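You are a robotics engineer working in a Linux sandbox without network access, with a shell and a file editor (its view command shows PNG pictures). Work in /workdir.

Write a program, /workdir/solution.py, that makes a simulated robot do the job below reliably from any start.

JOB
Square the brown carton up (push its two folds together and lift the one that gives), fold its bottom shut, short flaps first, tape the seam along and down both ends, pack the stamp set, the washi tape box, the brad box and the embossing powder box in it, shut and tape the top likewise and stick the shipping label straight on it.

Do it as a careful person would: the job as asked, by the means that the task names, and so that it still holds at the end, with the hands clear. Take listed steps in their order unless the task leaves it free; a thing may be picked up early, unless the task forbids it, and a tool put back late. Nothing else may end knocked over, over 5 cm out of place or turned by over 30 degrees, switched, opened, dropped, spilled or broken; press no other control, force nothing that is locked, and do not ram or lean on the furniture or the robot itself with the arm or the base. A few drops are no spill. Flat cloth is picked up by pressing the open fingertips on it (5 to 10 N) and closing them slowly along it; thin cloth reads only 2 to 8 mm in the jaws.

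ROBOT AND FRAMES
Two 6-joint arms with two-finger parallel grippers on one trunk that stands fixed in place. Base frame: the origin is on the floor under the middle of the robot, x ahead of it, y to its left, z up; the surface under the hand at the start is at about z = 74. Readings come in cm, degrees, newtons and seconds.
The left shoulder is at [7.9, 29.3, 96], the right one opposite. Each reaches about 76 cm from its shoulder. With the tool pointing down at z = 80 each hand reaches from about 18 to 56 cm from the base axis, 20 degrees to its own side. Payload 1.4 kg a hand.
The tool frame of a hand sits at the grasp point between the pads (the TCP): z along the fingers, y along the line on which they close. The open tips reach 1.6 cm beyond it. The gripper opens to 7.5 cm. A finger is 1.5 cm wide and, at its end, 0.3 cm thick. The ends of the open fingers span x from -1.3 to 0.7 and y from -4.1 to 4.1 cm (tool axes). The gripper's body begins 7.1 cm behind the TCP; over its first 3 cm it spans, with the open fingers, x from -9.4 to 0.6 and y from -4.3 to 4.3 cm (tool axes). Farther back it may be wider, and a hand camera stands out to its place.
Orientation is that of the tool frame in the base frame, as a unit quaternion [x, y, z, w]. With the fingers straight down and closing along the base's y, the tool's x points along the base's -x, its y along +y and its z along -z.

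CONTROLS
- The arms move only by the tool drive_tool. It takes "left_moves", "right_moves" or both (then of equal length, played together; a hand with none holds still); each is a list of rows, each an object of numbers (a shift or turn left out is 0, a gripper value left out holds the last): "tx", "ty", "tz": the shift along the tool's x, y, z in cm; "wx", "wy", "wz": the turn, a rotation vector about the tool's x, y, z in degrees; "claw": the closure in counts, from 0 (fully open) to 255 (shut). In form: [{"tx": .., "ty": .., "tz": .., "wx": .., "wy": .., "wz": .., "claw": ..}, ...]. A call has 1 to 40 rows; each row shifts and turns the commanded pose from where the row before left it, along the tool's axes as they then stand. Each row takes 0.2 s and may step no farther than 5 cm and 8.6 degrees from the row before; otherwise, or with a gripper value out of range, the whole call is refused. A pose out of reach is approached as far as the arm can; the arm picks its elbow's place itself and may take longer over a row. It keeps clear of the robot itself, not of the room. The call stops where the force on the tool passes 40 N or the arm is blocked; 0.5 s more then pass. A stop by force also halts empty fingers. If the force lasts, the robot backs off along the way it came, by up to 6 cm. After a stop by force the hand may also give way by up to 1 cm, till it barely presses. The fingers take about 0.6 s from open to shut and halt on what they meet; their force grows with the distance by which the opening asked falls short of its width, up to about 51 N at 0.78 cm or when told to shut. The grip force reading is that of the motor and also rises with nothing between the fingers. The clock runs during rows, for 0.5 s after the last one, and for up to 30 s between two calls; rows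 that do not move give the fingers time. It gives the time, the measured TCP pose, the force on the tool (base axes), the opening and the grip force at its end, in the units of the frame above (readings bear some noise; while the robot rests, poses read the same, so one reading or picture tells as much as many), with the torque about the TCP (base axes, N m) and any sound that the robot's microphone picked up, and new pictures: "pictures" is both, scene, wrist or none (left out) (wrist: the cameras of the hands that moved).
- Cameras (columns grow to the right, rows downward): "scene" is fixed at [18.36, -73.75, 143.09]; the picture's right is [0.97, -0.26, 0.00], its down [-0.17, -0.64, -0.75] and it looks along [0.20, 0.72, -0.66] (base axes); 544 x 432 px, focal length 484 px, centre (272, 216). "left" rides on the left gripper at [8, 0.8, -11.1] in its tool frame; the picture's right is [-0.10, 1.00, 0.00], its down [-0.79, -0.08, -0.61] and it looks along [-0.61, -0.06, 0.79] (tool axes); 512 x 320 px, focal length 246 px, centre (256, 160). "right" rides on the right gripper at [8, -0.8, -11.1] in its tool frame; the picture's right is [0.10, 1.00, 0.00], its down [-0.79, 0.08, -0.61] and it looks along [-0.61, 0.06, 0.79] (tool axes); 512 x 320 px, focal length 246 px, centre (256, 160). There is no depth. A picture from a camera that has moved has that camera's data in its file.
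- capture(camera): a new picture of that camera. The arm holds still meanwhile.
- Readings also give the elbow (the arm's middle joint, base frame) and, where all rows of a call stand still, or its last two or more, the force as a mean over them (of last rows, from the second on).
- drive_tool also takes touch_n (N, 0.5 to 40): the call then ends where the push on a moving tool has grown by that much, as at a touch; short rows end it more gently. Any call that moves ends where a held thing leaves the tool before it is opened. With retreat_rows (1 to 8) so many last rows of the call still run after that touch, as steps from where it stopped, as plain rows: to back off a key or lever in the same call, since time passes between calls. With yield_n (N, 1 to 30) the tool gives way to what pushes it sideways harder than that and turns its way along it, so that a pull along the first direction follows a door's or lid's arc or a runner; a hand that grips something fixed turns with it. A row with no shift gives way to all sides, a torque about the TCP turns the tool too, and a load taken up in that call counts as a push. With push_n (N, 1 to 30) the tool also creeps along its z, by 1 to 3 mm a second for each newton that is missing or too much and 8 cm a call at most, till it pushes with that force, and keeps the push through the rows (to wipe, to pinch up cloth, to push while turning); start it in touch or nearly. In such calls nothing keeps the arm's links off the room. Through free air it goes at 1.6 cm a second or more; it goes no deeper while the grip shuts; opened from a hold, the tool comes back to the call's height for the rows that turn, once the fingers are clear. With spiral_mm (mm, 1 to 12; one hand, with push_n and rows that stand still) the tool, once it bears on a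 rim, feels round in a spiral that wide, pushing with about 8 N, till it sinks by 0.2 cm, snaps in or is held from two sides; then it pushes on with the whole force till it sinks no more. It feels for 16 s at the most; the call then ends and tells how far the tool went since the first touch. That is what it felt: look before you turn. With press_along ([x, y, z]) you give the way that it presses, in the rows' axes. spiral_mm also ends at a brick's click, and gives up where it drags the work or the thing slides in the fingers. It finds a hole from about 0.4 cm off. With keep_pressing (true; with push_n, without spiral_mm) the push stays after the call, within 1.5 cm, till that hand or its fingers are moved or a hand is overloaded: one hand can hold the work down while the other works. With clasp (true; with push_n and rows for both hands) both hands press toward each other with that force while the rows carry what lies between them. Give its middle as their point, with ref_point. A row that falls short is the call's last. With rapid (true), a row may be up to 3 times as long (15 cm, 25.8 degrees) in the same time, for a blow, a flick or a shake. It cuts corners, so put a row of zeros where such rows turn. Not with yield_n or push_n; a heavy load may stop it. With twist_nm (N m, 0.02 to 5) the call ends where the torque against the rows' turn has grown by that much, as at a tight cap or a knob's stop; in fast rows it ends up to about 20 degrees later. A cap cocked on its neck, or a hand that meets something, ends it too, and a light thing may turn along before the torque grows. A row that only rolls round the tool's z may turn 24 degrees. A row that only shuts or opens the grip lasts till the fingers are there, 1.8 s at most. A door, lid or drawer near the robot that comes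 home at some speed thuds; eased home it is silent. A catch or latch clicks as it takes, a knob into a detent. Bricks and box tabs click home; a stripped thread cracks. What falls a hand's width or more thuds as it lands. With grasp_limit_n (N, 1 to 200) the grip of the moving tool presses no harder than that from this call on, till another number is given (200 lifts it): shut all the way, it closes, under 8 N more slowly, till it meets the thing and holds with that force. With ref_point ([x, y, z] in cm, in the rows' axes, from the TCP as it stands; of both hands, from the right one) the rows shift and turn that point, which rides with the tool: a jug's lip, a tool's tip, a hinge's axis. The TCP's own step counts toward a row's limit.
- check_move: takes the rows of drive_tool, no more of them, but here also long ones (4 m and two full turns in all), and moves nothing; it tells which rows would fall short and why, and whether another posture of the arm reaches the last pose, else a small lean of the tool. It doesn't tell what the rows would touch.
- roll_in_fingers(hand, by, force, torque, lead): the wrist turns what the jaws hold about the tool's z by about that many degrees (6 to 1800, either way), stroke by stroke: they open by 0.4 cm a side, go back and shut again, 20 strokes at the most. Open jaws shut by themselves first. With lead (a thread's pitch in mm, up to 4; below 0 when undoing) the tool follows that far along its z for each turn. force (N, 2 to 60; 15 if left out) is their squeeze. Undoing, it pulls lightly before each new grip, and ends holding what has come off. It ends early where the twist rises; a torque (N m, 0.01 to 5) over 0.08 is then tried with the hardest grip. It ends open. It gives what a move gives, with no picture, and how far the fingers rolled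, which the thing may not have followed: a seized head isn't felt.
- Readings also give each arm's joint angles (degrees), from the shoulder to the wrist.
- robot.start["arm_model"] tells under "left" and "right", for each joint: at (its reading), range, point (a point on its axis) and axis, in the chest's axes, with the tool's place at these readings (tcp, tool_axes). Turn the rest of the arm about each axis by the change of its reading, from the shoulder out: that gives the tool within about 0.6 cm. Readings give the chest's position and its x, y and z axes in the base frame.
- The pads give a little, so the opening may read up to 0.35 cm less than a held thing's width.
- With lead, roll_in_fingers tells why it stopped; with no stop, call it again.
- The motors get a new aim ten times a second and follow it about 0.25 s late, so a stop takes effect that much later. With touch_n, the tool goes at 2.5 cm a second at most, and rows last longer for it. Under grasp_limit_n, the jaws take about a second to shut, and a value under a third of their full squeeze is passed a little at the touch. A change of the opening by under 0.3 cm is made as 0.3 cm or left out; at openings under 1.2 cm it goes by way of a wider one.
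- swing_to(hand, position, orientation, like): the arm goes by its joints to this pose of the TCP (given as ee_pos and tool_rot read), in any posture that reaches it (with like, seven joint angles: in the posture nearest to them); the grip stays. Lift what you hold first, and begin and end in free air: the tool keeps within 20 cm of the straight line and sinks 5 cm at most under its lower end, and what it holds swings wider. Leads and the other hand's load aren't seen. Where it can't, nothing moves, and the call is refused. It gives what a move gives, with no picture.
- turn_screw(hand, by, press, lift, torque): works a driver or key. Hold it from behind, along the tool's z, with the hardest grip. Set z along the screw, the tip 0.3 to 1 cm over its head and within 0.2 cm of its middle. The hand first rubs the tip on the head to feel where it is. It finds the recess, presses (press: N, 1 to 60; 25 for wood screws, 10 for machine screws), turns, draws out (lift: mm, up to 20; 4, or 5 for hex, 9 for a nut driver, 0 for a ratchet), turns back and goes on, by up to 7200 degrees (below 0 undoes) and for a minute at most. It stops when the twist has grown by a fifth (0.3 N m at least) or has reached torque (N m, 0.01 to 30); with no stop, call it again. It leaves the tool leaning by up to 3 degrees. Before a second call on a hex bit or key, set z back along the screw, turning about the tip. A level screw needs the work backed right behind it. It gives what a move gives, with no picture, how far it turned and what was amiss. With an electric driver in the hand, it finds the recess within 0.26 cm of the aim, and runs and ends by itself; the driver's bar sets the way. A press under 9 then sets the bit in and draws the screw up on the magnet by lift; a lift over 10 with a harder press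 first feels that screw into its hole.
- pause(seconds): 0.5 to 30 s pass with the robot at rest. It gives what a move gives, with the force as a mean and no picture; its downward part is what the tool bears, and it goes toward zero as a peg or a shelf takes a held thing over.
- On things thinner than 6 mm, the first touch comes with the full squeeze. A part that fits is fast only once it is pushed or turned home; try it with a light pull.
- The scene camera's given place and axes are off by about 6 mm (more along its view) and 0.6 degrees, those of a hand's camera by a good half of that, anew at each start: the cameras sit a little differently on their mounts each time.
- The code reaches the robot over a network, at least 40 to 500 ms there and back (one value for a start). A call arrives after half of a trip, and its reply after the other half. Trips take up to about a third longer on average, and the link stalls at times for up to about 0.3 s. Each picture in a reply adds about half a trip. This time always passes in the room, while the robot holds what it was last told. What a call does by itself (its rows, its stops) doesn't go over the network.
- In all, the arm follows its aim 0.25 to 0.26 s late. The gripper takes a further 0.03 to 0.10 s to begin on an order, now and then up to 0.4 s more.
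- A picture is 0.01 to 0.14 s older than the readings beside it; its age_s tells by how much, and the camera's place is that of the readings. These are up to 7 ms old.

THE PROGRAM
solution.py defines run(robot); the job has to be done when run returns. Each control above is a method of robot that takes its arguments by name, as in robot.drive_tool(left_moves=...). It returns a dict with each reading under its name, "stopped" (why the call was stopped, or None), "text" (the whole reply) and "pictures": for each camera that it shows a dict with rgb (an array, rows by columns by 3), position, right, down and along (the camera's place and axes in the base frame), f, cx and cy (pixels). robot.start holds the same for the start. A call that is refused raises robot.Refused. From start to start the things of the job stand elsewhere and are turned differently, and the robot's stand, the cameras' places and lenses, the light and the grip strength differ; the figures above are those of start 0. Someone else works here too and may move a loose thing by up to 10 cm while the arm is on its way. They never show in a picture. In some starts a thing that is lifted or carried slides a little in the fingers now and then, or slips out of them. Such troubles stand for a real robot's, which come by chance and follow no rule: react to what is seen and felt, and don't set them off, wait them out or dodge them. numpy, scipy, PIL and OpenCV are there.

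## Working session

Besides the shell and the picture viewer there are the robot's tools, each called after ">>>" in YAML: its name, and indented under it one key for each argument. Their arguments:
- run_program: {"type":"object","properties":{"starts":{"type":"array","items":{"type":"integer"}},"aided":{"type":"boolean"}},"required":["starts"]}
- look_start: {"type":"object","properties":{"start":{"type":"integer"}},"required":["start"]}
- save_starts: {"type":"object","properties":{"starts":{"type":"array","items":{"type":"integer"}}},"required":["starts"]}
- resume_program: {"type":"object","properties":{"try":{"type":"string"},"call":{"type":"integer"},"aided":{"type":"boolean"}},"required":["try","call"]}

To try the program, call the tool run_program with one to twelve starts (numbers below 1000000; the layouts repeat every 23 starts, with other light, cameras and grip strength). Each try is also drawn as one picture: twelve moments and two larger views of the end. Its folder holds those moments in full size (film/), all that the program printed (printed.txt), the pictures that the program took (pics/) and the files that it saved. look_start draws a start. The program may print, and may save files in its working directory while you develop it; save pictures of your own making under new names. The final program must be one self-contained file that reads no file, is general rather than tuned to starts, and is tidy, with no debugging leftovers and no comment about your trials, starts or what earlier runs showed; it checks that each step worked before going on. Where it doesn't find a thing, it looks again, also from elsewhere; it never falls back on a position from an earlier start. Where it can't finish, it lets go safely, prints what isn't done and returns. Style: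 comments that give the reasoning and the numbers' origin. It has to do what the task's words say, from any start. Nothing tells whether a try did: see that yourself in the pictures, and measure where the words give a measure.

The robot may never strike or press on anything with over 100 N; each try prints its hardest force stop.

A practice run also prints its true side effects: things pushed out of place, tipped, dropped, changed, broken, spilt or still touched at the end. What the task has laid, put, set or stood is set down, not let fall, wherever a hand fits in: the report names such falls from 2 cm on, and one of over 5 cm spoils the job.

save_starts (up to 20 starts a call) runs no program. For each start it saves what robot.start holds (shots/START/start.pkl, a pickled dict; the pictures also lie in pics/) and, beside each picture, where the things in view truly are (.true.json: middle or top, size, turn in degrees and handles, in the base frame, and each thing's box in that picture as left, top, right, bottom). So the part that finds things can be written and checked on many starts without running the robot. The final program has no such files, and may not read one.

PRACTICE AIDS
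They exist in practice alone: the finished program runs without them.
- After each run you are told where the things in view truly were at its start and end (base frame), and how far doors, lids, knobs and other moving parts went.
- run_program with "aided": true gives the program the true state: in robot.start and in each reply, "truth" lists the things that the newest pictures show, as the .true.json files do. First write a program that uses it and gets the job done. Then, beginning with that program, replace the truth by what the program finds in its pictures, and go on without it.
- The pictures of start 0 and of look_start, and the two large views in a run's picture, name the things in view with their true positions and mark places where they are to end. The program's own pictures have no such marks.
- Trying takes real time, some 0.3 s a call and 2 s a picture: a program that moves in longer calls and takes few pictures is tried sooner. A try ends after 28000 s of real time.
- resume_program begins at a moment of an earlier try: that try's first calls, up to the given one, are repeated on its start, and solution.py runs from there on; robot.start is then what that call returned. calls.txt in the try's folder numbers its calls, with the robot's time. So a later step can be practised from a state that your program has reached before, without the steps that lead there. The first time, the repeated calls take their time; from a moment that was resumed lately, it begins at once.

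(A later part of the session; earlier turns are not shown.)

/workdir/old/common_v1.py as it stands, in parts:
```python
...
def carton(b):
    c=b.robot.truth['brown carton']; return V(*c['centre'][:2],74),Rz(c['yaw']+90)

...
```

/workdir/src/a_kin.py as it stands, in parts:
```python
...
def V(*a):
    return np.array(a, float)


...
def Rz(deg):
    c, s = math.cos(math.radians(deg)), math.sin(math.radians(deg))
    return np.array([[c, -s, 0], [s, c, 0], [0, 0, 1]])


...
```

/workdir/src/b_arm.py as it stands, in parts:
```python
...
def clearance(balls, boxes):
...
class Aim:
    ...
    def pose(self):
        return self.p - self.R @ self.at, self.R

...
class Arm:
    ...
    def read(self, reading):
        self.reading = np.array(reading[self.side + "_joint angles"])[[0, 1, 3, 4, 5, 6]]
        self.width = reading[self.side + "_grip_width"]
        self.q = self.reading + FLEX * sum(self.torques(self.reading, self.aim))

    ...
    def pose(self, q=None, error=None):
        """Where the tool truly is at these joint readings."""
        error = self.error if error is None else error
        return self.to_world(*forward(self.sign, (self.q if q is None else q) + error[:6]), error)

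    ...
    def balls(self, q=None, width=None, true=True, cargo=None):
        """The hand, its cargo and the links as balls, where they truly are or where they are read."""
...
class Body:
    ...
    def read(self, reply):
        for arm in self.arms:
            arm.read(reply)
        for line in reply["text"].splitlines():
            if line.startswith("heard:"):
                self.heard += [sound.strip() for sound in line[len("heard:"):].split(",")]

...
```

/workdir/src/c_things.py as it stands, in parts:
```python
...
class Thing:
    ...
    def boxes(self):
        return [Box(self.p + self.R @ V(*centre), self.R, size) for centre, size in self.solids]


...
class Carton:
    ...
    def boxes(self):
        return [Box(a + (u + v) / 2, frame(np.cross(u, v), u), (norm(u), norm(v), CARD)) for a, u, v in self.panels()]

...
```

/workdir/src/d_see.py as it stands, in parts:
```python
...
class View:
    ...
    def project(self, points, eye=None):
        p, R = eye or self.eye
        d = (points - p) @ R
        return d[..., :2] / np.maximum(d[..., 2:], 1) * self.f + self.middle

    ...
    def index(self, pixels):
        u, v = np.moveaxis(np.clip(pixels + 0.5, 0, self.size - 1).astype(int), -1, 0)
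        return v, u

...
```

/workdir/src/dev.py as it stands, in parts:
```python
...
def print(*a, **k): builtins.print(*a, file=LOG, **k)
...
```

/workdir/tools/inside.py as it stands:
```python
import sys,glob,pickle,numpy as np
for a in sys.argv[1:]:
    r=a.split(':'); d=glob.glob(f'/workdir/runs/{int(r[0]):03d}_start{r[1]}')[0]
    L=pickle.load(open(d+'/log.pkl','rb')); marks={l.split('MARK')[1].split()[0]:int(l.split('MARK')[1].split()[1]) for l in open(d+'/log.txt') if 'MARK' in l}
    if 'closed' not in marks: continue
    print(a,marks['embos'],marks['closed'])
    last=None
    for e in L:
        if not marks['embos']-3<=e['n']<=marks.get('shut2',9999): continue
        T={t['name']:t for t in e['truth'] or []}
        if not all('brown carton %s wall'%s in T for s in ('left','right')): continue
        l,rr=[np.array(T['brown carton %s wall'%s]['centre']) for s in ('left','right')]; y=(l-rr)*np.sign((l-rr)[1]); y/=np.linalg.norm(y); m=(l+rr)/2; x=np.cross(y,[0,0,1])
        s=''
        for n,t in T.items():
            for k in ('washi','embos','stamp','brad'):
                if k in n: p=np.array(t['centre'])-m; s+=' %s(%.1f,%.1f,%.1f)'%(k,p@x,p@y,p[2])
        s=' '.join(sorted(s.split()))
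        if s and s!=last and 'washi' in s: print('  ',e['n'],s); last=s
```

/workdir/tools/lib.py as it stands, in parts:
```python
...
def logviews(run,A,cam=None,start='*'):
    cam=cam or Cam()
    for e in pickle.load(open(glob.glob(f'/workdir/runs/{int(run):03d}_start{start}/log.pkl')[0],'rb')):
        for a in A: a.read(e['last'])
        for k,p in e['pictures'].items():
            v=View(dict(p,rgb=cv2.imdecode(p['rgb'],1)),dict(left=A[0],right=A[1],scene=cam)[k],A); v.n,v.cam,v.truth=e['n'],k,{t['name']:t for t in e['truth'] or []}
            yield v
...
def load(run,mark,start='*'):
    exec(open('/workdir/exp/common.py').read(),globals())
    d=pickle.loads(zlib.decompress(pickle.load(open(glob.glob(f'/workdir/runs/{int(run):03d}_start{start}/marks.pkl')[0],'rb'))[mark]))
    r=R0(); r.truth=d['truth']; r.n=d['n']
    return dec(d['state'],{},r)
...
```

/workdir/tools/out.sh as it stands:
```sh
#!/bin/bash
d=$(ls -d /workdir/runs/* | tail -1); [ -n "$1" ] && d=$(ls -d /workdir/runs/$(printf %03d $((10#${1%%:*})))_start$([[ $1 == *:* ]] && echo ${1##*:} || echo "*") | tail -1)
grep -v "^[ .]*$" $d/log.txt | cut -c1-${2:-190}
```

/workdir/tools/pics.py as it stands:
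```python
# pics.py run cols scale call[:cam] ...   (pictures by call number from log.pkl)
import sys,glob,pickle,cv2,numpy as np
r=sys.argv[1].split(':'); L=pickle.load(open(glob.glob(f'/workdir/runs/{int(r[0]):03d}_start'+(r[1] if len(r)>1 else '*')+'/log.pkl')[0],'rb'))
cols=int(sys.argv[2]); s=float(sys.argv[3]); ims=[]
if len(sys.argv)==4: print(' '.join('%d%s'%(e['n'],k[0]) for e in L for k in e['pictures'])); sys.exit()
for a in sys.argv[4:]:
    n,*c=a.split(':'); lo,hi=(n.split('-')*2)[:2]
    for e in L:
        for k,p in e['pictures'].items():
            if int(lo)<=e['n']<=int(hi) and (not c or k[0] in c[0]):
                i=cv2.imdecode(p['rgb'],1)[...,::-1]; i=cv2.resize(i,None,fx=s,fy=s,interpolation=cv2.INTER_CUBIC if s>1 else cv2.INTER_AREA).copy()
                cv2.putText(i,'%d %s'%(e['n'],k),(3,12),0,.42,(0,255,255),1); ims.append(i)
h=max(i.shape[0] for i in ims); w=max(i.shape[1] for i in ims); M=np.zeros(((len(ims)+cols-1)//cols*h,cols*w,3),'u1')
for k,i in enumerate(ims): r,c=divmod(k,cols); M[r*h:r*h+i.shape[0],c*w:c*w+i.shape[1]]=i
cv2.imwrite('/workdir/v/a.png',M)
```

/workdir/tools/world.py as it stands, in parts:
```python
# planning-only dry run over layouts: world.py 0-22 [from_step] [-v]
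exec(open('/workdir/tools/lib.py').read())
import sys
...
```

```bash
cd /workdir; for s in 24 28 30 33 37 41 44 45; do echo "== $s"; tools/out.sh 129:$s 150 | grep -B2 "Trying again" | grep -v "^--"; done | cut -c1-170; for s in 24 25 28 30 33 34 37 39 41 42 45; do python tools/inside.py 129:$s; done
```

```text
== 24
#751 pair right 90.9 4.9 C(39.4,-23.9,15.2 s90) [-0.2 0.3 -0.1] 
   >>#752 ['stopped in row 2 (left hand): the arm was blocked (hand on something outside); the commanded pose is now the measured one']
Trying again: stopped in row 2 (left hand): the arm was blocked (hand on something outside); the commanded pose is now the measured one
#774 clamp 21.0 ((38 15) (30 30)) [0.2 0.3 -0.1] [-0.1 -0.1 -0.2] 
   >>#775 ['stopped in row 7 (left hand): the arm was blocked (hand on something outside); the commanded pose is now the measured one']
Trying again: stopped in row 7 (left hand): the arm was blocked (hand on something outside); the commanded pose is now the measured one
== 28
#206 pair left 48.4 4.4 C(40.0,-21.6,14.9 s90) [0.1 1.7 -0.5] 
#207 pair left 52.6 4.5 C(40.0,-21.6,14.9 s90) [0.1 1.6 -0.4] 
Trying again: the flaps jam
== 30
#261 watch C(43.4,-11.2,29.9 s90) 0.35 [50.0 99.0 15.0 102.0] true(44.0,-11.3,85.9,29.1) s87 b:96/98/18/38 t:0/-0/0/1
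#261 flaps [36.0 99.0 18.0 102.0] true(44.0,-11.3,85.9,29.1) s87 b:96/98/18/38 t:0/-0/0/1
Trying again: a long flap has not been folded
#476 confirm stamp [-0.1 -0.2 -1.1] 0.95 
#484 seize stamp 5.5 [-0.1 0.3 0.4] 
Trying again: missed the stamp set
== 33
#545 seize embos 4.3 [-0.3 0.0 -0.4] 
   >>#546 ['stopped in row 4 (left hand): the held thing left the tool; the commanded pose is now the measured one']
Trying again: stopped in row 4 (left hand): the held thing left the tool; the commanded pose is now the measured one
#744 pair right 10.6 5.4 C(39.6,-13.5,16.5 s90) [-1.4 -0.1 -0.7] 
#745 pair right 11.3 5.4 C(39.6,-13.5,16.5 s90) [-1.4 -0.2 -0.7] 
Trying again: the flaps jam
#786 pair right 12.3 5.3 C(39.7,-13.2,18.8 s90) [-1.5 -0.1 -0.7] 
#787 pair right 12.6 5.3 C(39.7,-13.2,18.8 s90) [-1.4 0.0 -0.7] 
Trying again: the flaps jam
== 37
#513 confirm brad  [0.1 -0.1 -0.1] 1 
#516 seize brad  0 [0.0 -0.2 -0.3] 
Trying again: missed the brad box
== 41
#706 watch C(42.1,-21.6,33.2 s90) 0.41 [54.0 99.0 54.0 87.0] true(42.0,-21.6,79.0,32.4) s88 b:90/90/90/90 t:96/88/53/52
#706 gun 17.0 1.4 3 lateral error 8.48
Trying again: the tape gun has turned in the jaws
== 44
#294 roll (11.6 -5.6 -55 -6 1) [-0.2 10.8 -5.6] 
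   >>#295 ['right hand out of reach, approached as far as the arm can: row 10 (row 10: the arm would meet the other arm; short by 0.5 cm and 2.0 degre
Trying again: a pose is out of reach
#453 seize stamp 5.2 [0.2 -0.2 -0.0] 
#468 confirm stamp [0.0 0.0 0.0] 0 
Trying again: the stamp set is not where it was
#476 watch C(40.6,-13.8,-0.9 s90) 0.44 [0.0 -27.0 0.0 -24.0] true(40.5,-13.5,79.0,-0.6) s90 b:96/98/91/91 t:-24/-25/-1/1
#483 confirm stamp [0.0 0.0 0.0] 0 
Trying again: the stamp set is not where it was
#491 watch C(40.4,-13.7,-0.3 s90) 0.42 [0.0 -27.0 0.0 -24.0] true(40.5,-13.5,79.0,-0.6) s90 b:96/98/91/91 t:-24/-25/-1/1
#498 confirm stamp [0.0 0.0 0.0] 0 
Trying again: the stamp set is not where it was
#506 watch C(40.6,-13.8,-0.4 s90) 0.45 [0.0 -27.0 0.0 -24.0] true(40.5,-13.5,79.0,-0.6) s90 b:96/98/91/91 t:-24/-25/-1/1
#513 confirm stamp [0.0 0.0 0.0] 0 
Trying again: the stamp set is not where it was
#521 followed washi [36.5 21.4 42.5] 
#528 confirm stamp [0.0 0.0 0.0] 0 
Trying again: the stamp set is not where it was
== 45
#419 confirm stamp [-0.2 -0.1 -0.2] 0.94 
#428 seize stamp 0 [0.5 0.4 2.0] 
Trying again: missed the stamp set
#465 confirm stamp [-0.1 -0.1 -0.5] 0.95 
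#474 seize stamp 0.06 [0.6 0.4 2.0] 
Trying again: missed the stamp set
#513 confirm stamp [-0.2 -0.0 0.5] 0.93 
#522 seize stamp 0 [0.9 0.3 2.0] 
Trying again: missed the stamp set
#1017 press [-0.5 0.4 0.4] 
   >>#1018 ['stopped in row 1 (left hand): the arm was blocked (hand on something outside); the commanded pose is now the measured one']
Trying again: stopped in row 1 (left hand): the arm was blocked (hand on something outside); the commanded pose is now the measured one
129:24 624 641
   624 brad(-2.2,-6.4,-3.1) embos(3.8,1.7,-2.7) stamp(4.1,-5.8,-2.8) washi(-2.8,3.6,-2.4)
   636 brad(-2.2,-6.5,-3.1) embos(3.7,1.7,-2.7) stamp(4.1,-5.8,-2.8) washi(-3.0,0.6,-2.5)
   696 brad(-2.2,-6.5,-3.1) embos(3.7,1.6,-2.7) stamp(4.1,-5.8,-2.8) washi(-3.0,0.6,-2.5)
   711 brad(-2.3,-6.5,-3.1) embos(3.7,1.6,-2.7) stamp(4.0,-5.8,-2.8) washi(-3.0,0.7,-2.5)
   764 brad(-2.3,-6.5,-3.1) embos(3.6,1.7,-2.7) stamp(4.1,-5.8,-2.8) washi(-3.1,0.7,-2.5)
129:25 600 616
   600 brad(-2.1,-6.7,-3.1) embos(3.4,1.4,-2.7) stamp(3.9,-6.0,-2.8) washi(-2.9,2.1,-2.4)
   611 brad(-2.1,-6.7,-3.1) embos(3.4,1.4,-2.7) stamp(3.9,-6.0,-2.8) washi(-3.1,0.6,-2.5)
   672 brad(-2.1,-6.8,-3.1) embos(3.4,1.4,-2.7) stamp(4.0,-6.0,-2.8) washi(-3.1,0.6,-2.5)
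   678 embos(3.4,1.4,-2.7) stamp(4.0,-6.0,-2.8) washi(-3.1,0.6,-2.5)
   687 brad(-2.1,-6.6,-3.1) embos(3.4,1.5,-2.7) stamp(3.9,-6.0,-2.8) washi(-3.1,0.6,-2.5)
129:28 720 737
   720 brad(-2.0,-6.7,-3.1) embos(3.1,1.6,-2.7) stamp(3.8,-5.8,-2.8) washi(-3.1,2.2,-2.4)
   732 brad(-2.0,-6.7,-3.1) embos(3.2,1.5,-2.7) stamp(3.8,-5.9,-2.8) washi(-3.4,0.6,-2.5)
   760 brad(-2.0,-6.8,-3.1) embos(3.1,1.6,-2.7) stamp(3.7,-5.9,-2.8) washi(-3.5,0.5,-2.5)
   806 brad(-2.0,-6.7,-3.1) embos(3.2,1.6,-2.7) stamp(3.7,-5.9,-2.8) washi(-3.4,0.6,-2.5)
   813 brad(-2.0,-6.7,-3.1) stamp(3.7,-5.9,-2.8) washi(-3.4,0.6,-2.5)
   821 brad(-2.1,-6.7,-3.1) embos(3.1,1.6,-2.7) stamp(3.7,-5.8,-2.8) washi(-3.4,0.5,-2.5)
   864 brad(-2.1,-6.7,-3.1) embos(3.0,1.6,-2.7) stamp(3.7,-5.8,-2.8) washi(-3.5,0.6,-2.5)
129:30 676 693
   676 brad(-2.0,-6.1,-3.1) embos(3.0,1.6,-2.7) stamp(3.8,-5.8,-2.8) washi(-3.3,2.6,-2.4)
   688 brad(-2.1,-6.6,-3.1) embos(3.1,1.6,-2.7) stamp(3.8,-5.9,-2.8) washi(-3.6,0.6,-2.5)
   747 brad(-2.1,-6.5,-3.1) embos(3.1,1.6,-2.7) stamp(3.7,-5.9,-2.8) washi(-3.6,0.6,-2.5)
   753 embos(3.1,1.6,-2.7) washi(-3.6,0.6,-2.5)
   764 brad(-2.0,-6.5,-3.1) embos(3.1,1.6,-2.7) stamp(3.8,-5.8,-2.8) washi(-3.6,0.7,-2.5)
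129:33 610 642
   610 brad(-2.0,-6.4,-3.1) embos(3.5,1.4,-2.7) stamp(3.8,-6.0,-2.8) washi(-2.9,2.7,-2.4)
   622 brad(-2.1,-6.5,-3.1) embos(3.6,1.5,-2.7) stamp(3.8,-6.0,-2.8) washi(-3.0,1.0,-2.5)
   630 brad(-2.1,-6.6,-3.1) embos(3.6,1.4,-2.7) stamp(3.8,-6.0,-2.8) washi(-2.8,1.0,-2.5)
   639 brad(-2.1,-6.6,-3.1) embos(3.5,1.4,-2.7) stamp(3.8,-6.0,-2.8) washi(-2.6,1.0,-2.5)
   651 brad(-2.1,-6.6,-3.1) stamp(3.8,-6.0,-2.8) washi(-2.6,1.0,-2.5)
   663 brad(-2.1,-6.6,-3.1) embos(3.6,1.5,-2.7) stamp(3.8,-6.0,-2.8) washi(-2.6,1.0,-2.5)
   669 brad(-2.1,-6.6,-3.1) stamp(3.8,-6.0,-2.8) washi(-2.6,1.0,-2.5)
   709 brad(-2.1,-6.6,-3.1) stamp(3.8,-6.0,-2.8) washi(-2.6,1.1,-2.5)
   711 brad(-2.1,-6.6,-3.1) embos(3.5,1.5,-2.7) stamp(3.8,-6.0,-2.8) washi(-2.6,1.1,-2.5)
   754 brad(-2.1,-6.6,-3.1) embos(3.5,1.5,-2.7) stamp(3.8,-6.0,-2.8) washi(-2.6,1.0,-2.5)
   796 brad(-2.2,-6.6,-3.1) embos(3.5,1.4,-2.7) stamp(3.8,-6.0,-2.8) washi(-2.6,1.0,-2.5)
   809 brad(-2.1,-6.6,-3.1) embos(3.5,1.4,-2.7) stamp(3.8,-6.0,-2.8) washi(-2.5,0.9,-2.5)
129:34 556 572
   556 brad(-2.0,-6.7,-3.1) embos(3.3,1.6,-2.7) stamp(3.8,-5.9,-2.8) washi(-3.2,2.4,-2.4)
   567 brad(-2.1,-6.7,-3.1) embos(3.2,1.5,-2.7) stamp(3.8,-5.9,-2.8) washi(-3.6,0.7,-2.5)
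   625 brad(-2.1,-6.7,-3.1) embos(3.3,1.6,-2.7) stamp(3.8,-5.9,-2.8) washi(-3.6,0.8,-2.5)
   642 brad(-2.1,-6.7,-3.1) embos(3.2,1.6,-2.7) stamp(3.8,-5.8,-2.8) washi(-3.6,0.7,-2.5)
129:37 602 619
   602 brad(-2.2,-6.8,-3.1) embos(3.3,1.6,-2.7) stamp(3.6,-5.9,-2.8) washi(-3.2,2.4,-2.4)
   614 brad(-2.2,-6.8,-3.1) embos(3.2,1.6,-2.7) stamp(3.7,-5.9,-2.8) washi(-3.6,0.6,-2.5)
   629 brad(-2.2,-6.8,-3.1) embos(3.2,1.6,-2.7) washi(-3.6,0.6,-2.5)
   646 brad(-2.2,-6.8,-3.1) embos(3.4,1.5,-2.7) stamp(3.7,-5.9,-2.8) washi(-3.5,0.6,-2.5)
   687 brad(-2.2,-6.9,-3.1) embos(3.4,1.5,-2.7) stamp(3.7,-5.9,-2.8) washi(-3.6,0.6,-2.5)
   705 brad(-2.1,-6.8,-3.1) embos(3.4,1.6,-2.7) stamp(3.7,-5.8,-2.8) washi(-3.5,0.7,-2.5)
129:39 721 739
   721 brad(-2.1,-6.5,-3.1) embos(3.7,1.6,-2.7) stamp(3.8,-5.9,-2.8) washi(-2.9,2.4,-2.4)
   734 brad(-2.1,-6.5,-3.1) embos(3.7,1.5,-2.7) stamp(3.8,-5.9,-2.8) washi(-3.2,0.5,-2.5)
   791 brad(-2.1,-6.4,-3.1) embos(3.7,1.6,-2.7) stamp(3.7,-5.9,-2.8) washi(-3.2,0.6,-2.5)
   806 brad(-2.1,-6.5,-3.1) embos(3.7,1.5,-2.7) stamp(3.8,-5.9,-2.8) washi(-3.2,0.5,-2.5)
129:41 542 558
   542 brad(-2.0,-6.7,-3.1) embos(3.6,1.7,-2.7) stamp(4.0,-5.7,-2.8) washi(-3.0,1.4,-2.5)
   553 brad(-2.0,-6.8,-3.1) embos(3.6,1.7,-2.7) stamp(4.0,-5.7,-2.8) washi(-3.2,0.5,-2.5)
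   611 brad(-1.9,-6.8,-3.1) embos(3.6,1.6,-2.7) stamp(4.0,-5.8,-2.8) washi(-3.2,0.4,-2.5)
   628 brad(-2.0,-6.7,-3.1) embos(3.6,1.6,-2.7) stamp(4.0,-5.8,-2.8) washi(-3.3,0.5,-2.5)
   635 brad(-2.0,-6.7,-3.1) stamp(4.0,-5.8,-2.8) washi(-3.3,0.5,-2.5)
   669 brad(-2.0,-6.7,-3.1) embos(3.5,1.6,-2.7) stamp(4.0,-5.8,-2.8) washi(-3.3,0.5,-2.5)
129:42 594 610
   594 brad(-1.9,-6.5,-3.1) embos(3.5,1.8,-2.7) stamp(4.0,-5.7,-2.8) washi(-3.0,2.3,-2.4)
   605 brad(-1.9,-6.5,-3.1) embos(3.5,1.8,-2.7) stamp(3.8,-5.7,-2.8) washi(-3.4,0.5,-2.5)
   631 brad(-1.9,-6.5,-3.1) embos(3.5,1.8,-2.7) stamp(4.0,-5.7,-2.8) washi(-3.4,0.5,-2.5)
   681 brad(-2.0,-6.6,-3.1) embos(3.6,1.7,-2.7) stamp(4.0,-5.7,-2.8) washi(-3.4,0.4,-2.5)
   696 brad(-1.9,-6.5,-3.1) stamp(3.9,-5.7,-2.8) washi(-3.4,0.5,-2.5)
   698 brad(-1.9,-6.5,-3.1) embos(3.5,1.7,-2.7) stamp(3.9,-5.7,-2.8) washi(-3.4,0.5,-2.5)
   743 brad(-1.9,-6.6,-3.1) embos(3.5,1.7,-2.7) stamp(4.0,-5.7,-2.8) washi(-3.4,0.5,-2.5)
129:45 779 829
   779 brad(-2.0,-6.3,-3.1) embos(3.7,1.6,-2.7) stamp(4.2,-5.8,-2.8) washi(-2.7,1.4,-2.5)
   791 brad(-2.0,-6.4,-3.1) embos(3.7,1.6,-2.7) stamp(4.2,-5.8,-2.8) washi(-2.8,0.7,-2.5)
   798 brad(-2.0,-6.4,-3.1) embos(3.7,1.5,-2.7) stamp(4.2,-5.8,-2.8) washi(-2.7,0.8,-2.5)
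   806 brad(-2.0,-6.4,-3.1) embos(3.7,1.5,-2.7) stamp(4.2,-5.8,-2.8) washi(-2.6,0.8,-2.5)
   816 brad(-2.0,-6.4,-3.1) embos(3.7,1.5,-2.7) stamp(4.2,-5.9,-2.8) washi(-2.6,0.8,-2.5)
   831 brad(-2.0,-6.4,-3.1) embos(3.6,1.5,-2.7) stamp(4.2,-5.9,-2.8) washi(-2.6,0.8,-2.5)
   838 brad(-2.0,-6.4,-3.1) stamp(4.2,-5.9,-2.8) washi(-2.6,0.8,-2.5)
   839 brad(-2.0,-6.4,-3.1) washi(-2.6,0.8,-2.5)
   852 brad(-2.0,-6.4,-3.1) embos(3.6,1.5,-2.7) stamp(4.1,-5.8,-2.8) washi(-2.6,0.8,-2.5)
   897 brad(-2.0,-6.5,-3.1) embos(3.6,1.6,-2.7) stamp(4.1,-5.9,-2.8) washi(-2.6,0.8,-2.5)
   903 embos(3.6,1.6,-2.7) stamp(4.1,-5.9,-2.8) washi(-2.6,0.8,-2.5)
   904 embos(3.6,1.6,-2.7) washi(-2.6,0.8,-2.5)
   914 brad(-2.0,-6.5,-3.1) embos(3.6,1.6,-2.7) stamp(4.1,-5.9,-2.8) washi(-2.6,0.8,-2.5)
   953 embos(3.6,1.6,-2.7) stamp(4.1,-5.8,-2.8) washi(-2.6,0.8,-2.5)
```

```bash
cd /workdir && tools/out.sh 129:44 170 | sed -n '/MARK spread/,$p' | head -40; python tools/pics.py 129:44 3 0.9 455-490:lr
```

```text
   real 57 s cpu 10 MARK spread 441 t 929.4
#445 relay stamp [37.6 12.5 8.4] 78 8 (left ((-15 0 -28) 2.4) ([38.4 8.5 -30.0] 0)) 2.3 
#448 confirm stamp [0.0 -0.0 -0.6] 0.98 
#453 seize stamp 5.2 [0.2 -0.2 -0.0] 
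#468 confirm stamp [0.0 0.0 0.0] 0 
Trying again: the stamp set is not where it was
#476 watch C(40.6,-13.8,-0.9 s90) 0.44 [0.0 -27.0 0.0 -24.0] true(40.5,-13.5,79.0,-0.6) s90 b:96/98/91/91 t:-24/-25/-1/1
#483 confirm stamp [0.0 0.0 0.0] 0 
Trying again: the stamp set is not where it was
#491 watch C(40.4,-13.7,-0.3 s90) 0.42 [0.0 -27.0 0.0 -24.0] true(40.5,-13.5,79.0,-0.6) s90 b:96/98/91/91 t:-24/-25/-1/1
#498 confirm stamp [0.0 0.0 0.0] 0 
Trying again: the stamp set is not where it was
#506 watch C(40.6,-13.8,-0.4 s90) 0.45 [0.0 -27.0 0.0 -24.0] true(40.5,-13.5,79.0,-0.6) s90 b:96/98/91/91 t:-24/-25/-1/1
#513 confirm stamp [0.0 0.0 0.0] 0 
Trying again: the stamp set is not where it was
#521 watch C(40.4,-13.8,-0.5 s90) 0.44 [0.0 -27.0 0.0 -24.0] true(40.5,-13.5,79.0,-0.6) s90 b:96/98/91/91 t:-24/-25/-1/1
#521 followed washi [36.5 21.4 42.5] 
#528 confirm stamp [0.0 0.0 0.0] 0 
Trying again: the stamp set is not where it was
#536 watch C(40.5,-13.8,-1.2 s90) 0.45 [0.0 -27.0 0.0 -24.0] true(40.5,-13.5,79.0,-0.6) s90 b:96/98/91/91 t:-24/-25/-1/1
#536 followed washi [36.8 20.5 11.1] 
#543 confirm stamp [0.0 0.0 0.0] 0 
~~~~^^^^^^^
  File "solution.py", line 2406, in fetch
    return self.pick(self.right, thing, way)
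           ~~~~~~~~~^^^^^^^^^^^^^^^^^^^^^^^^
  File "solution.py", line 2280, in pick
    self.seize(arm, thing, lambda place: self.box_aim(thing, *thing.on_table(place), way), 6.8, thing.solids[0][1][1], SQUEEZE)
    ~~~~~~~~~~^^^^^^^^^^^^^^^^^^^^^^^^^^^^^^^^^^^^^^^^^^^^^^^^^^^^^^^^^^^^^^^^^^^^^^^^^^^^^^^^^^^^^^^^^^^^^^^^^^^^^^^^^^^^^^^^^
  File "solution.py", line 1303, in seize
    self.confirm(thing, arm)
    ~~~~~~~~~~~~^^^^^^^^^^^^
  File "solution.py", line 1238, in confirm
    raise Trouble("the %s is not where it was" % thing.name)
<run_path>.Trouble: the stamp set is not where it was
```

View /workdir/v/a.png

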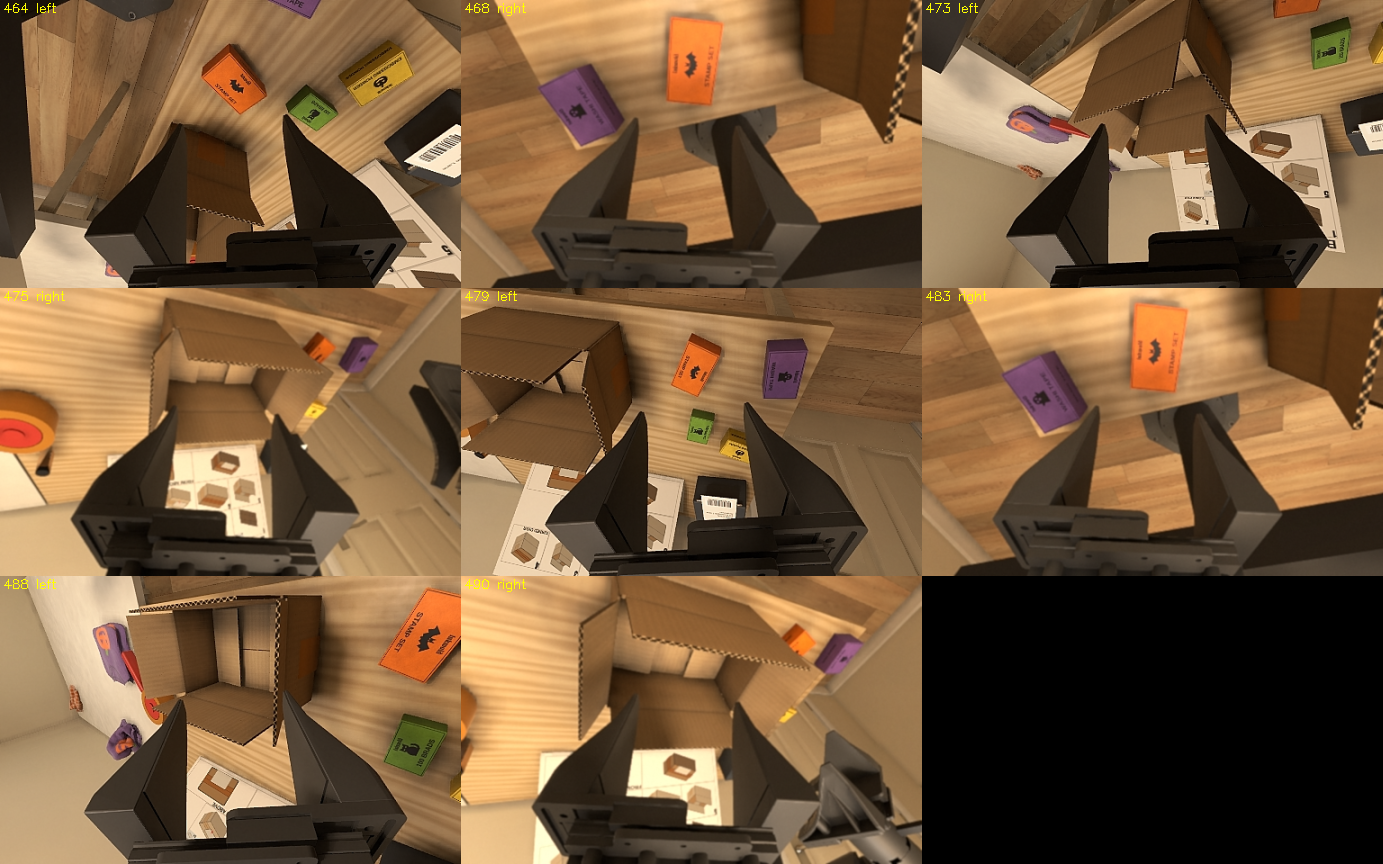

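```bash
cd /workdir && sed -n '/^class Sight/,/^def match_edges/p' src/d_see.py
```

```text
class Sight:
    """How far a patch reaches along each of the spokes, and along which of them it is not cut off."""

    def __init__(self, view, colour, reach, valid):
        self.view, self.colour, self.reach, self.valid = view, colour, reach, valid

    def misfit(self, points, eye=None):
        """In pixels, large ones damped. Blur shrinks a patch by about one all round, so its size is left out."""
        off = ((self.view.project(points, eye) @ SPOKES.T).max(0) - self.reach)[self.valid] - 1
        return np.arcsinh(off - np.clip(off.mean(), -1, 1) * self.valid.all())


def sights_of(thing, views, within, pose=None):
    p, R = pose or (thing.p, thing.R)
    found = [(view.sight(colour, p + points @ R.T, within), points) for view in views for colour, points in thing.parts]
    return [(sight, points) for sight, points in found if sight]


def fit_pose(sights, pose, x, spread):
    """The parameters of pose(x) that explain the sights; `spread` is how far each may stray."""
    def misfits(y):
        p, R = pose(y)
        return np.concatenate([s.misfit(p + points @ R.T) for s, points in sights] + [2 * (y - x) / spread])

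    return least_squares(misfits, x, ftol=1e-4).x


def agreement(sights, p, R):
    """About the number of sights that this pose explains."""
    return sum(np.exp(-(s.misfit(p + points @ R.T) / 1.7)**4).sum() for s, points in sights) / len(SPOKES)


def locate(thing, views, plausible):
    """Try the thing under each patch of its colour, turned every way; gives the best place and its agreement."""
    colour, points = thing.parts[0]
    part, found, tried = points.mean(0), [(0.0, None)], []
    for view in views:
        for blob in view.blobs(colour):
            spot = view.on_plane((blob.min(0) + blob.max(0)) / 2, TABLE + thing.height + part[2])
            if not plausible(spot) or any(norm(spot - other) < 1 for other in tried):
                continue
            tried.append(spot)
            for yaw in range(-90, 90, 45) if len(thing.parts) == 1 else range(-180, 180, 20):
                x = V(*(spot - Rz(yaw) @ part)[:2], yaw)
                for within in (5, 2):
                    sights = sights_of(thing, views, within, thing.on_table(x))
                    if len({id(points) for _, points in sights}) < len(thing.parts):
                        break
                    x = fit_pose(sights, thing.on_table, x, V(5, 5, 60))
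                else:
                    found.append((agreement(sights, *thing.on_table(x)), x))
    return max(found, key=lambda f: f[0])


def match_edges(views, pieces, pivot, reach, swing):
```

```bash
cd /workdir && cat > /tmp/c1.py <<'E'
exec(open('/workdir/tools/lib.py').read()); print=builtins.print
b=load(129,'spread',44)
ims=[]
for v in logviews(129,b.arms,b.scene,44):
    if v.n in (468,483) and v.cam=='right':
        t=v.truth['stamp set']; p=V(*t['centre'])+1.5*Z
        px=v.project(p+np.array([Rz(t['yaw'])@V(x,y,0) for x in (-3,0,3) for y in (-1.9,1.9)]))
        rgb=v.rgb[v.index(px)].astype(float); print(rgb.astype(int).tolist(), np.round(np.log((rgb[:,[0,2]]+4)/(rgb[:,[1]]+4)),2).tolist())
        print('table',v.rgb[20,200],v.rgb[60,330],v.rgb[100,200])
E
python /tmp/c1.py; tools/out.sh 129:45 170 | sed -n '/MARK spread/,/MARK stamp/p' | head -40;  python tools/pics.py 129:45 3 0.8 415-432:lrs
```

```text
[[228, 104, 36], [183, 79, 28], [174, 91, 52], [236, 112, 47], [255, 152, 64], [244, 120, 51]] [[0.76, -0.99], [0.81, -0.95], [0.63, -0.53], [0.73, -0.82], [0.51, -0.83], [0.69, -0.81]]
table [231 175 114] [204 155 104] [152 112  72]
[[242, 112, 40], [213, 98, 39], [200, 96, 49], [237, 113, 49], [254, 158, 67], [251, 130, 64]] [[0.75, -0.97], [0.75, -0.86], [0.71, -0.63], [0.72, -0.79], [0.47, -0.82], [0.64, -0.68]]
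table [240 183 118] [218 165 110] [156 116  75]
   real 56 s cpu 10 MARK spread 393 t 839.8
#397 relay stamp [40.1 12.0 0.6] 73 8 (left ((-30 0 0) 3.1) ([36.1 8.5 -30.0] 0)) 3.4 
#400 confirm stamp [-0.2 -0.2 -0.1] 0.99 
#404 seize stamp 4.8 [0.1 -0.1 0.0] 
#419 confirm stamp [-0.2 -0.1 -0.2] 0.94 
#428 seize stamp 0 [0.5 0.4 2.0] 
Trying again: missed the stamp set
#438 watch C(42.7,-13.3,-3.7 s90) 0.43 [0.0 -24.0 0.0 -21.0] true(42.7,-13.3,79.0,-4.5) s88 b:93/96/90/90 t:-23/-20/0/1
#438 followed stamp [38.4 10.8 -37.6] 
#442 relay stamp [38.7 10.9 -34.9] 72 8 (left ((-30 0 0) 4.0) ([36.1 8.5 -30.0] 0)) 3.4 
#445 confirm stamp [-0.1 -0.1 0.2] 0.99 
#450 seize stamp 4.8 [0.3 -0.1 0.1] 
#465 confirm stamp [-0.1 -0.1 -0.5] 0.95 
#474 seize stamp 0.06 [0.6 0.4 2.0] 
Trying again: missed the stamp set
#484 watch C(42.7,-13.3,-4.2 s90) 0.39 [0.0 -24.0 0.0 -21.0] true(42.7,-13.3,79.0,-4.5) s88 b:93/96/90/90 t:-23/-20/0/1
#484 followed stamp [37.9 10.8 -34.6] 
#484 followed washi [35.9 20.2 -109.2] 
#488 relay stamp [38.0 11.1 -36.1] 72 8 (left ((-30 0 0) 3.9) ([36.1 8.5 -30.0] 0)) 3.4 
#491 confirm stamp [-0.0 -0.2 0.5] 0.98 
#498 seize stamp 4.8 [-0.1 0.1 -0.0] 
#513 confirm stamp [-0.2 -0.0 0.5] 0.93 
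#522 seize stamp 0 [0.9 0.3 2.0] 
Trying again: missed the stamp set
#532 watch C(42.8,-13.5,-4.2 s90) 0.42 [0.0 -24.0 0.0 -21.0] true(42.7,-13.3,79.0,-4.5) s88 b:93/96/90/90 t:-23/-20/0/1
#532 followed stamp [39.4 10.7 -38.5] 
#536 relay stamp [39.3 10.8 -38.6] 69 8 (left ((-30 0 0) 4.0) ([36.1 8.5 -30.0] 0)) 3.6 
#539 confirm stamp [0.0 -0.2 0.4] 0.96 
#548 seize stamp 4.8 [-0.3 0.2 -0.3] 
#563 confirm stamp [-0.2 -0.0 0.2] 0.95 
#572 seize stamp 4.8 [0.4 0.6 0.6] 
#576 watch C(42.8,-13.7,-4.0 s90) 0.31 [0.0 -24.0 0.0 -21.0] true(42.7,-13.3,79.0,-4.5) s88 b:93/96/90/90 t:-23/-20/0/1
#583 slot stamp [0.3 0.5 0.9] 
#586 inside stamp 32.4 
   real 271 s cpu 32 MARK stamp 586 t 1171.7
```

View /workdir/v/a.png

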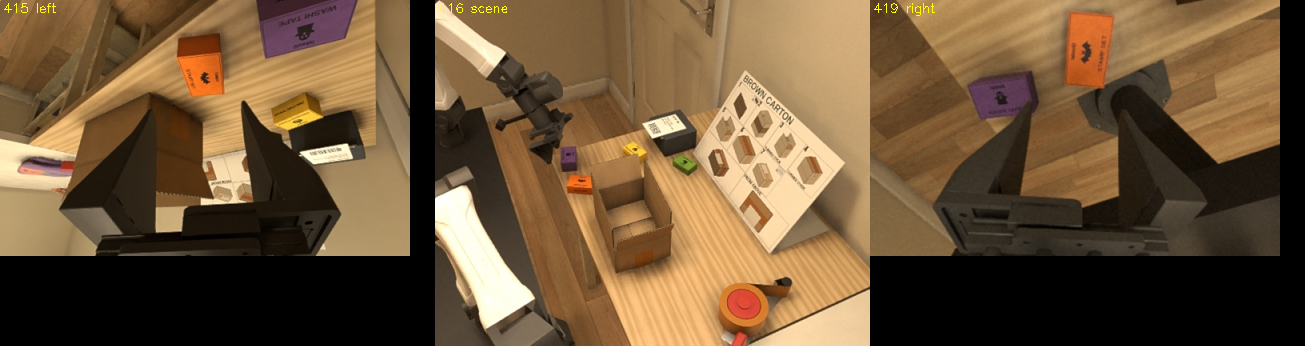

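```bash
cd /workdir && sed -n '420,431p' runs/129_start45/calls.txt | cut -c1-200; sed -n 36,62p src/dev.py; cat > /tmp/c2.py <<'E'
exec(open('/workdir/tools/lib.py').read()); print=builtins.print
b=load(129,'spread',45)
L=pickle.load(open('/workdir/runs/129_start45/log.pkl','rb'))
print(L[0].keys())
for e in L:
    if 410<=e['n']<=432 or 560<=e['n']<=574:
        b.right.read(e['last']); p,R=b.right.pose(); T={t['name']:t for t in e['truth'] or []}
        print(e['n'],np.round(p,1),np.round(b.right.q),e['last'].get('right_contact_force'),T.get('stamp set',{}).get('centre'),T.get('stamp set',{}).get('yaw'), round(clearance(b.right.balls(),b.carton.boxes()),1))
print(np.round(b.right.error,1))
E
python /tmp/c2.py
```

```text
420 892.4 s drive_tool
421 893.2 s drive_tool
422 894.0 s drive_tool
423 894.9 s drive_tool
424 896.3 s drive_tool
425 897.1 s drive_tool
426 898.0 s drive_tool
427 898.8 s drive_tool
428 903.6 s drive_tool
429 904.9 s drive_tool
430 906.1 s drive_tool
431 906.9 s drive_tool
class Spy:
    def __init__(s, robot):
        s.r = robot; s.start = robot.start; s.Refused = robot.Refused; s.n = 0; s.truth = {}; s.marks = {}; s.log = []; s.last = {}
        s.take(robot.start, 'start')
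    def take(s, r, tag):
        if 'left_ee_pos' in r: s.last = {k: v for k, v in r.items() if k not in ('pictures', 'truth', 'text')}
        for t in r.get('truth') or []: s.truth[t['name']] = t
        if r.get('pictures'):
            pics = {k: dict(v, rgb=cv2.imencode('.png', v['rgb'])[1]) for k, v in r['pictures'].items()}
            s.log.append(dict(n=s.n, tag=tag, pictures=pics, truth=r.get('truth'), last=s.last))
        if r.get('stopped') or 'short' in r.get('text', '') or 'sound' in r.get('text', '') or 'heard' in r.get('text', ''):
            print('   >>#%d' % s.n, [l[:230] for l in r['text'].split('\n') if not l.startswith(('left_', 'right_', 'chest', 'time_s', 'right joints', 'left joints', 'pictures', 'stops so'))])
        return r
    def __getattr__(s, name):
        f = getattr(s.r, name)
        def call(**k):
            r = f(**k); s.n += 1
            return s.take(r, k.get('camera', name))
        return call
    def mark(s, name, state):
        s.marks[name] = zlib.compress(pickle.dumps(dict(n=s.n, truth=s.truth, last=s.last, state=enc(state, {}))))
        print('MARK', name, s.n, 't', s.last.get('time_s'))
    def resume(s):
        d = pickle.loads(zlib.decompress(base64.b64decode(RESUME))); s.n, s.truth, s.last = d['n'], d['truth'], d['last']
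        return dec(d['state'], {}, s)
    def save(s):
        pickle.dump(s.marks, open('marks.pkl', 'wb')); pickle.dump(s.log, open('log.pkl', 'wb'))
dict_keys(['n', 'tag', 'pictures', 'truth', 'last'])
415 [ 11.9 -51.   95.4] [-73.   1. 111.  73.  90.   4.] [0.7, -0.6, -0.5] [36.2, 8.3, 75.5] -30.0 31.9
416 [ 11.9 -51.   95.4] [-73.   1. 111.  73.  90.   4.] [0.7, -0.6, -0.5] [36.2, 8.3, 75.5] -30.0 31.9
419 [33.7 11.  88.4] [ 63.  58.  43.  81.  99. -86.] [-2.3, -5.9, -0.8] [36.2, 8.3, 75.5] -30.0 8.5
560 [ 11.8 -51.2  95.4] [-73.   1. 111.  73.  90.   3.] [1.3, 0.2, -0.6] [36.1, 8.0, 75.5] -31.0 31.7
563 [33.6 10.5 88. ] [ 63.  56.  48.  78.  99. -85.] [-0.6, -1.0, 0.4] [36.1, 8.0, 75.5] -31.0 8.3
[-0.  -0.5 -0.3 -2.3 -0.5 -0.5 -0.6 -0.8 -0.  -0.9 -0.1 -0.   0.   0.3  0.   0.2 -0.1 -0.1]
```

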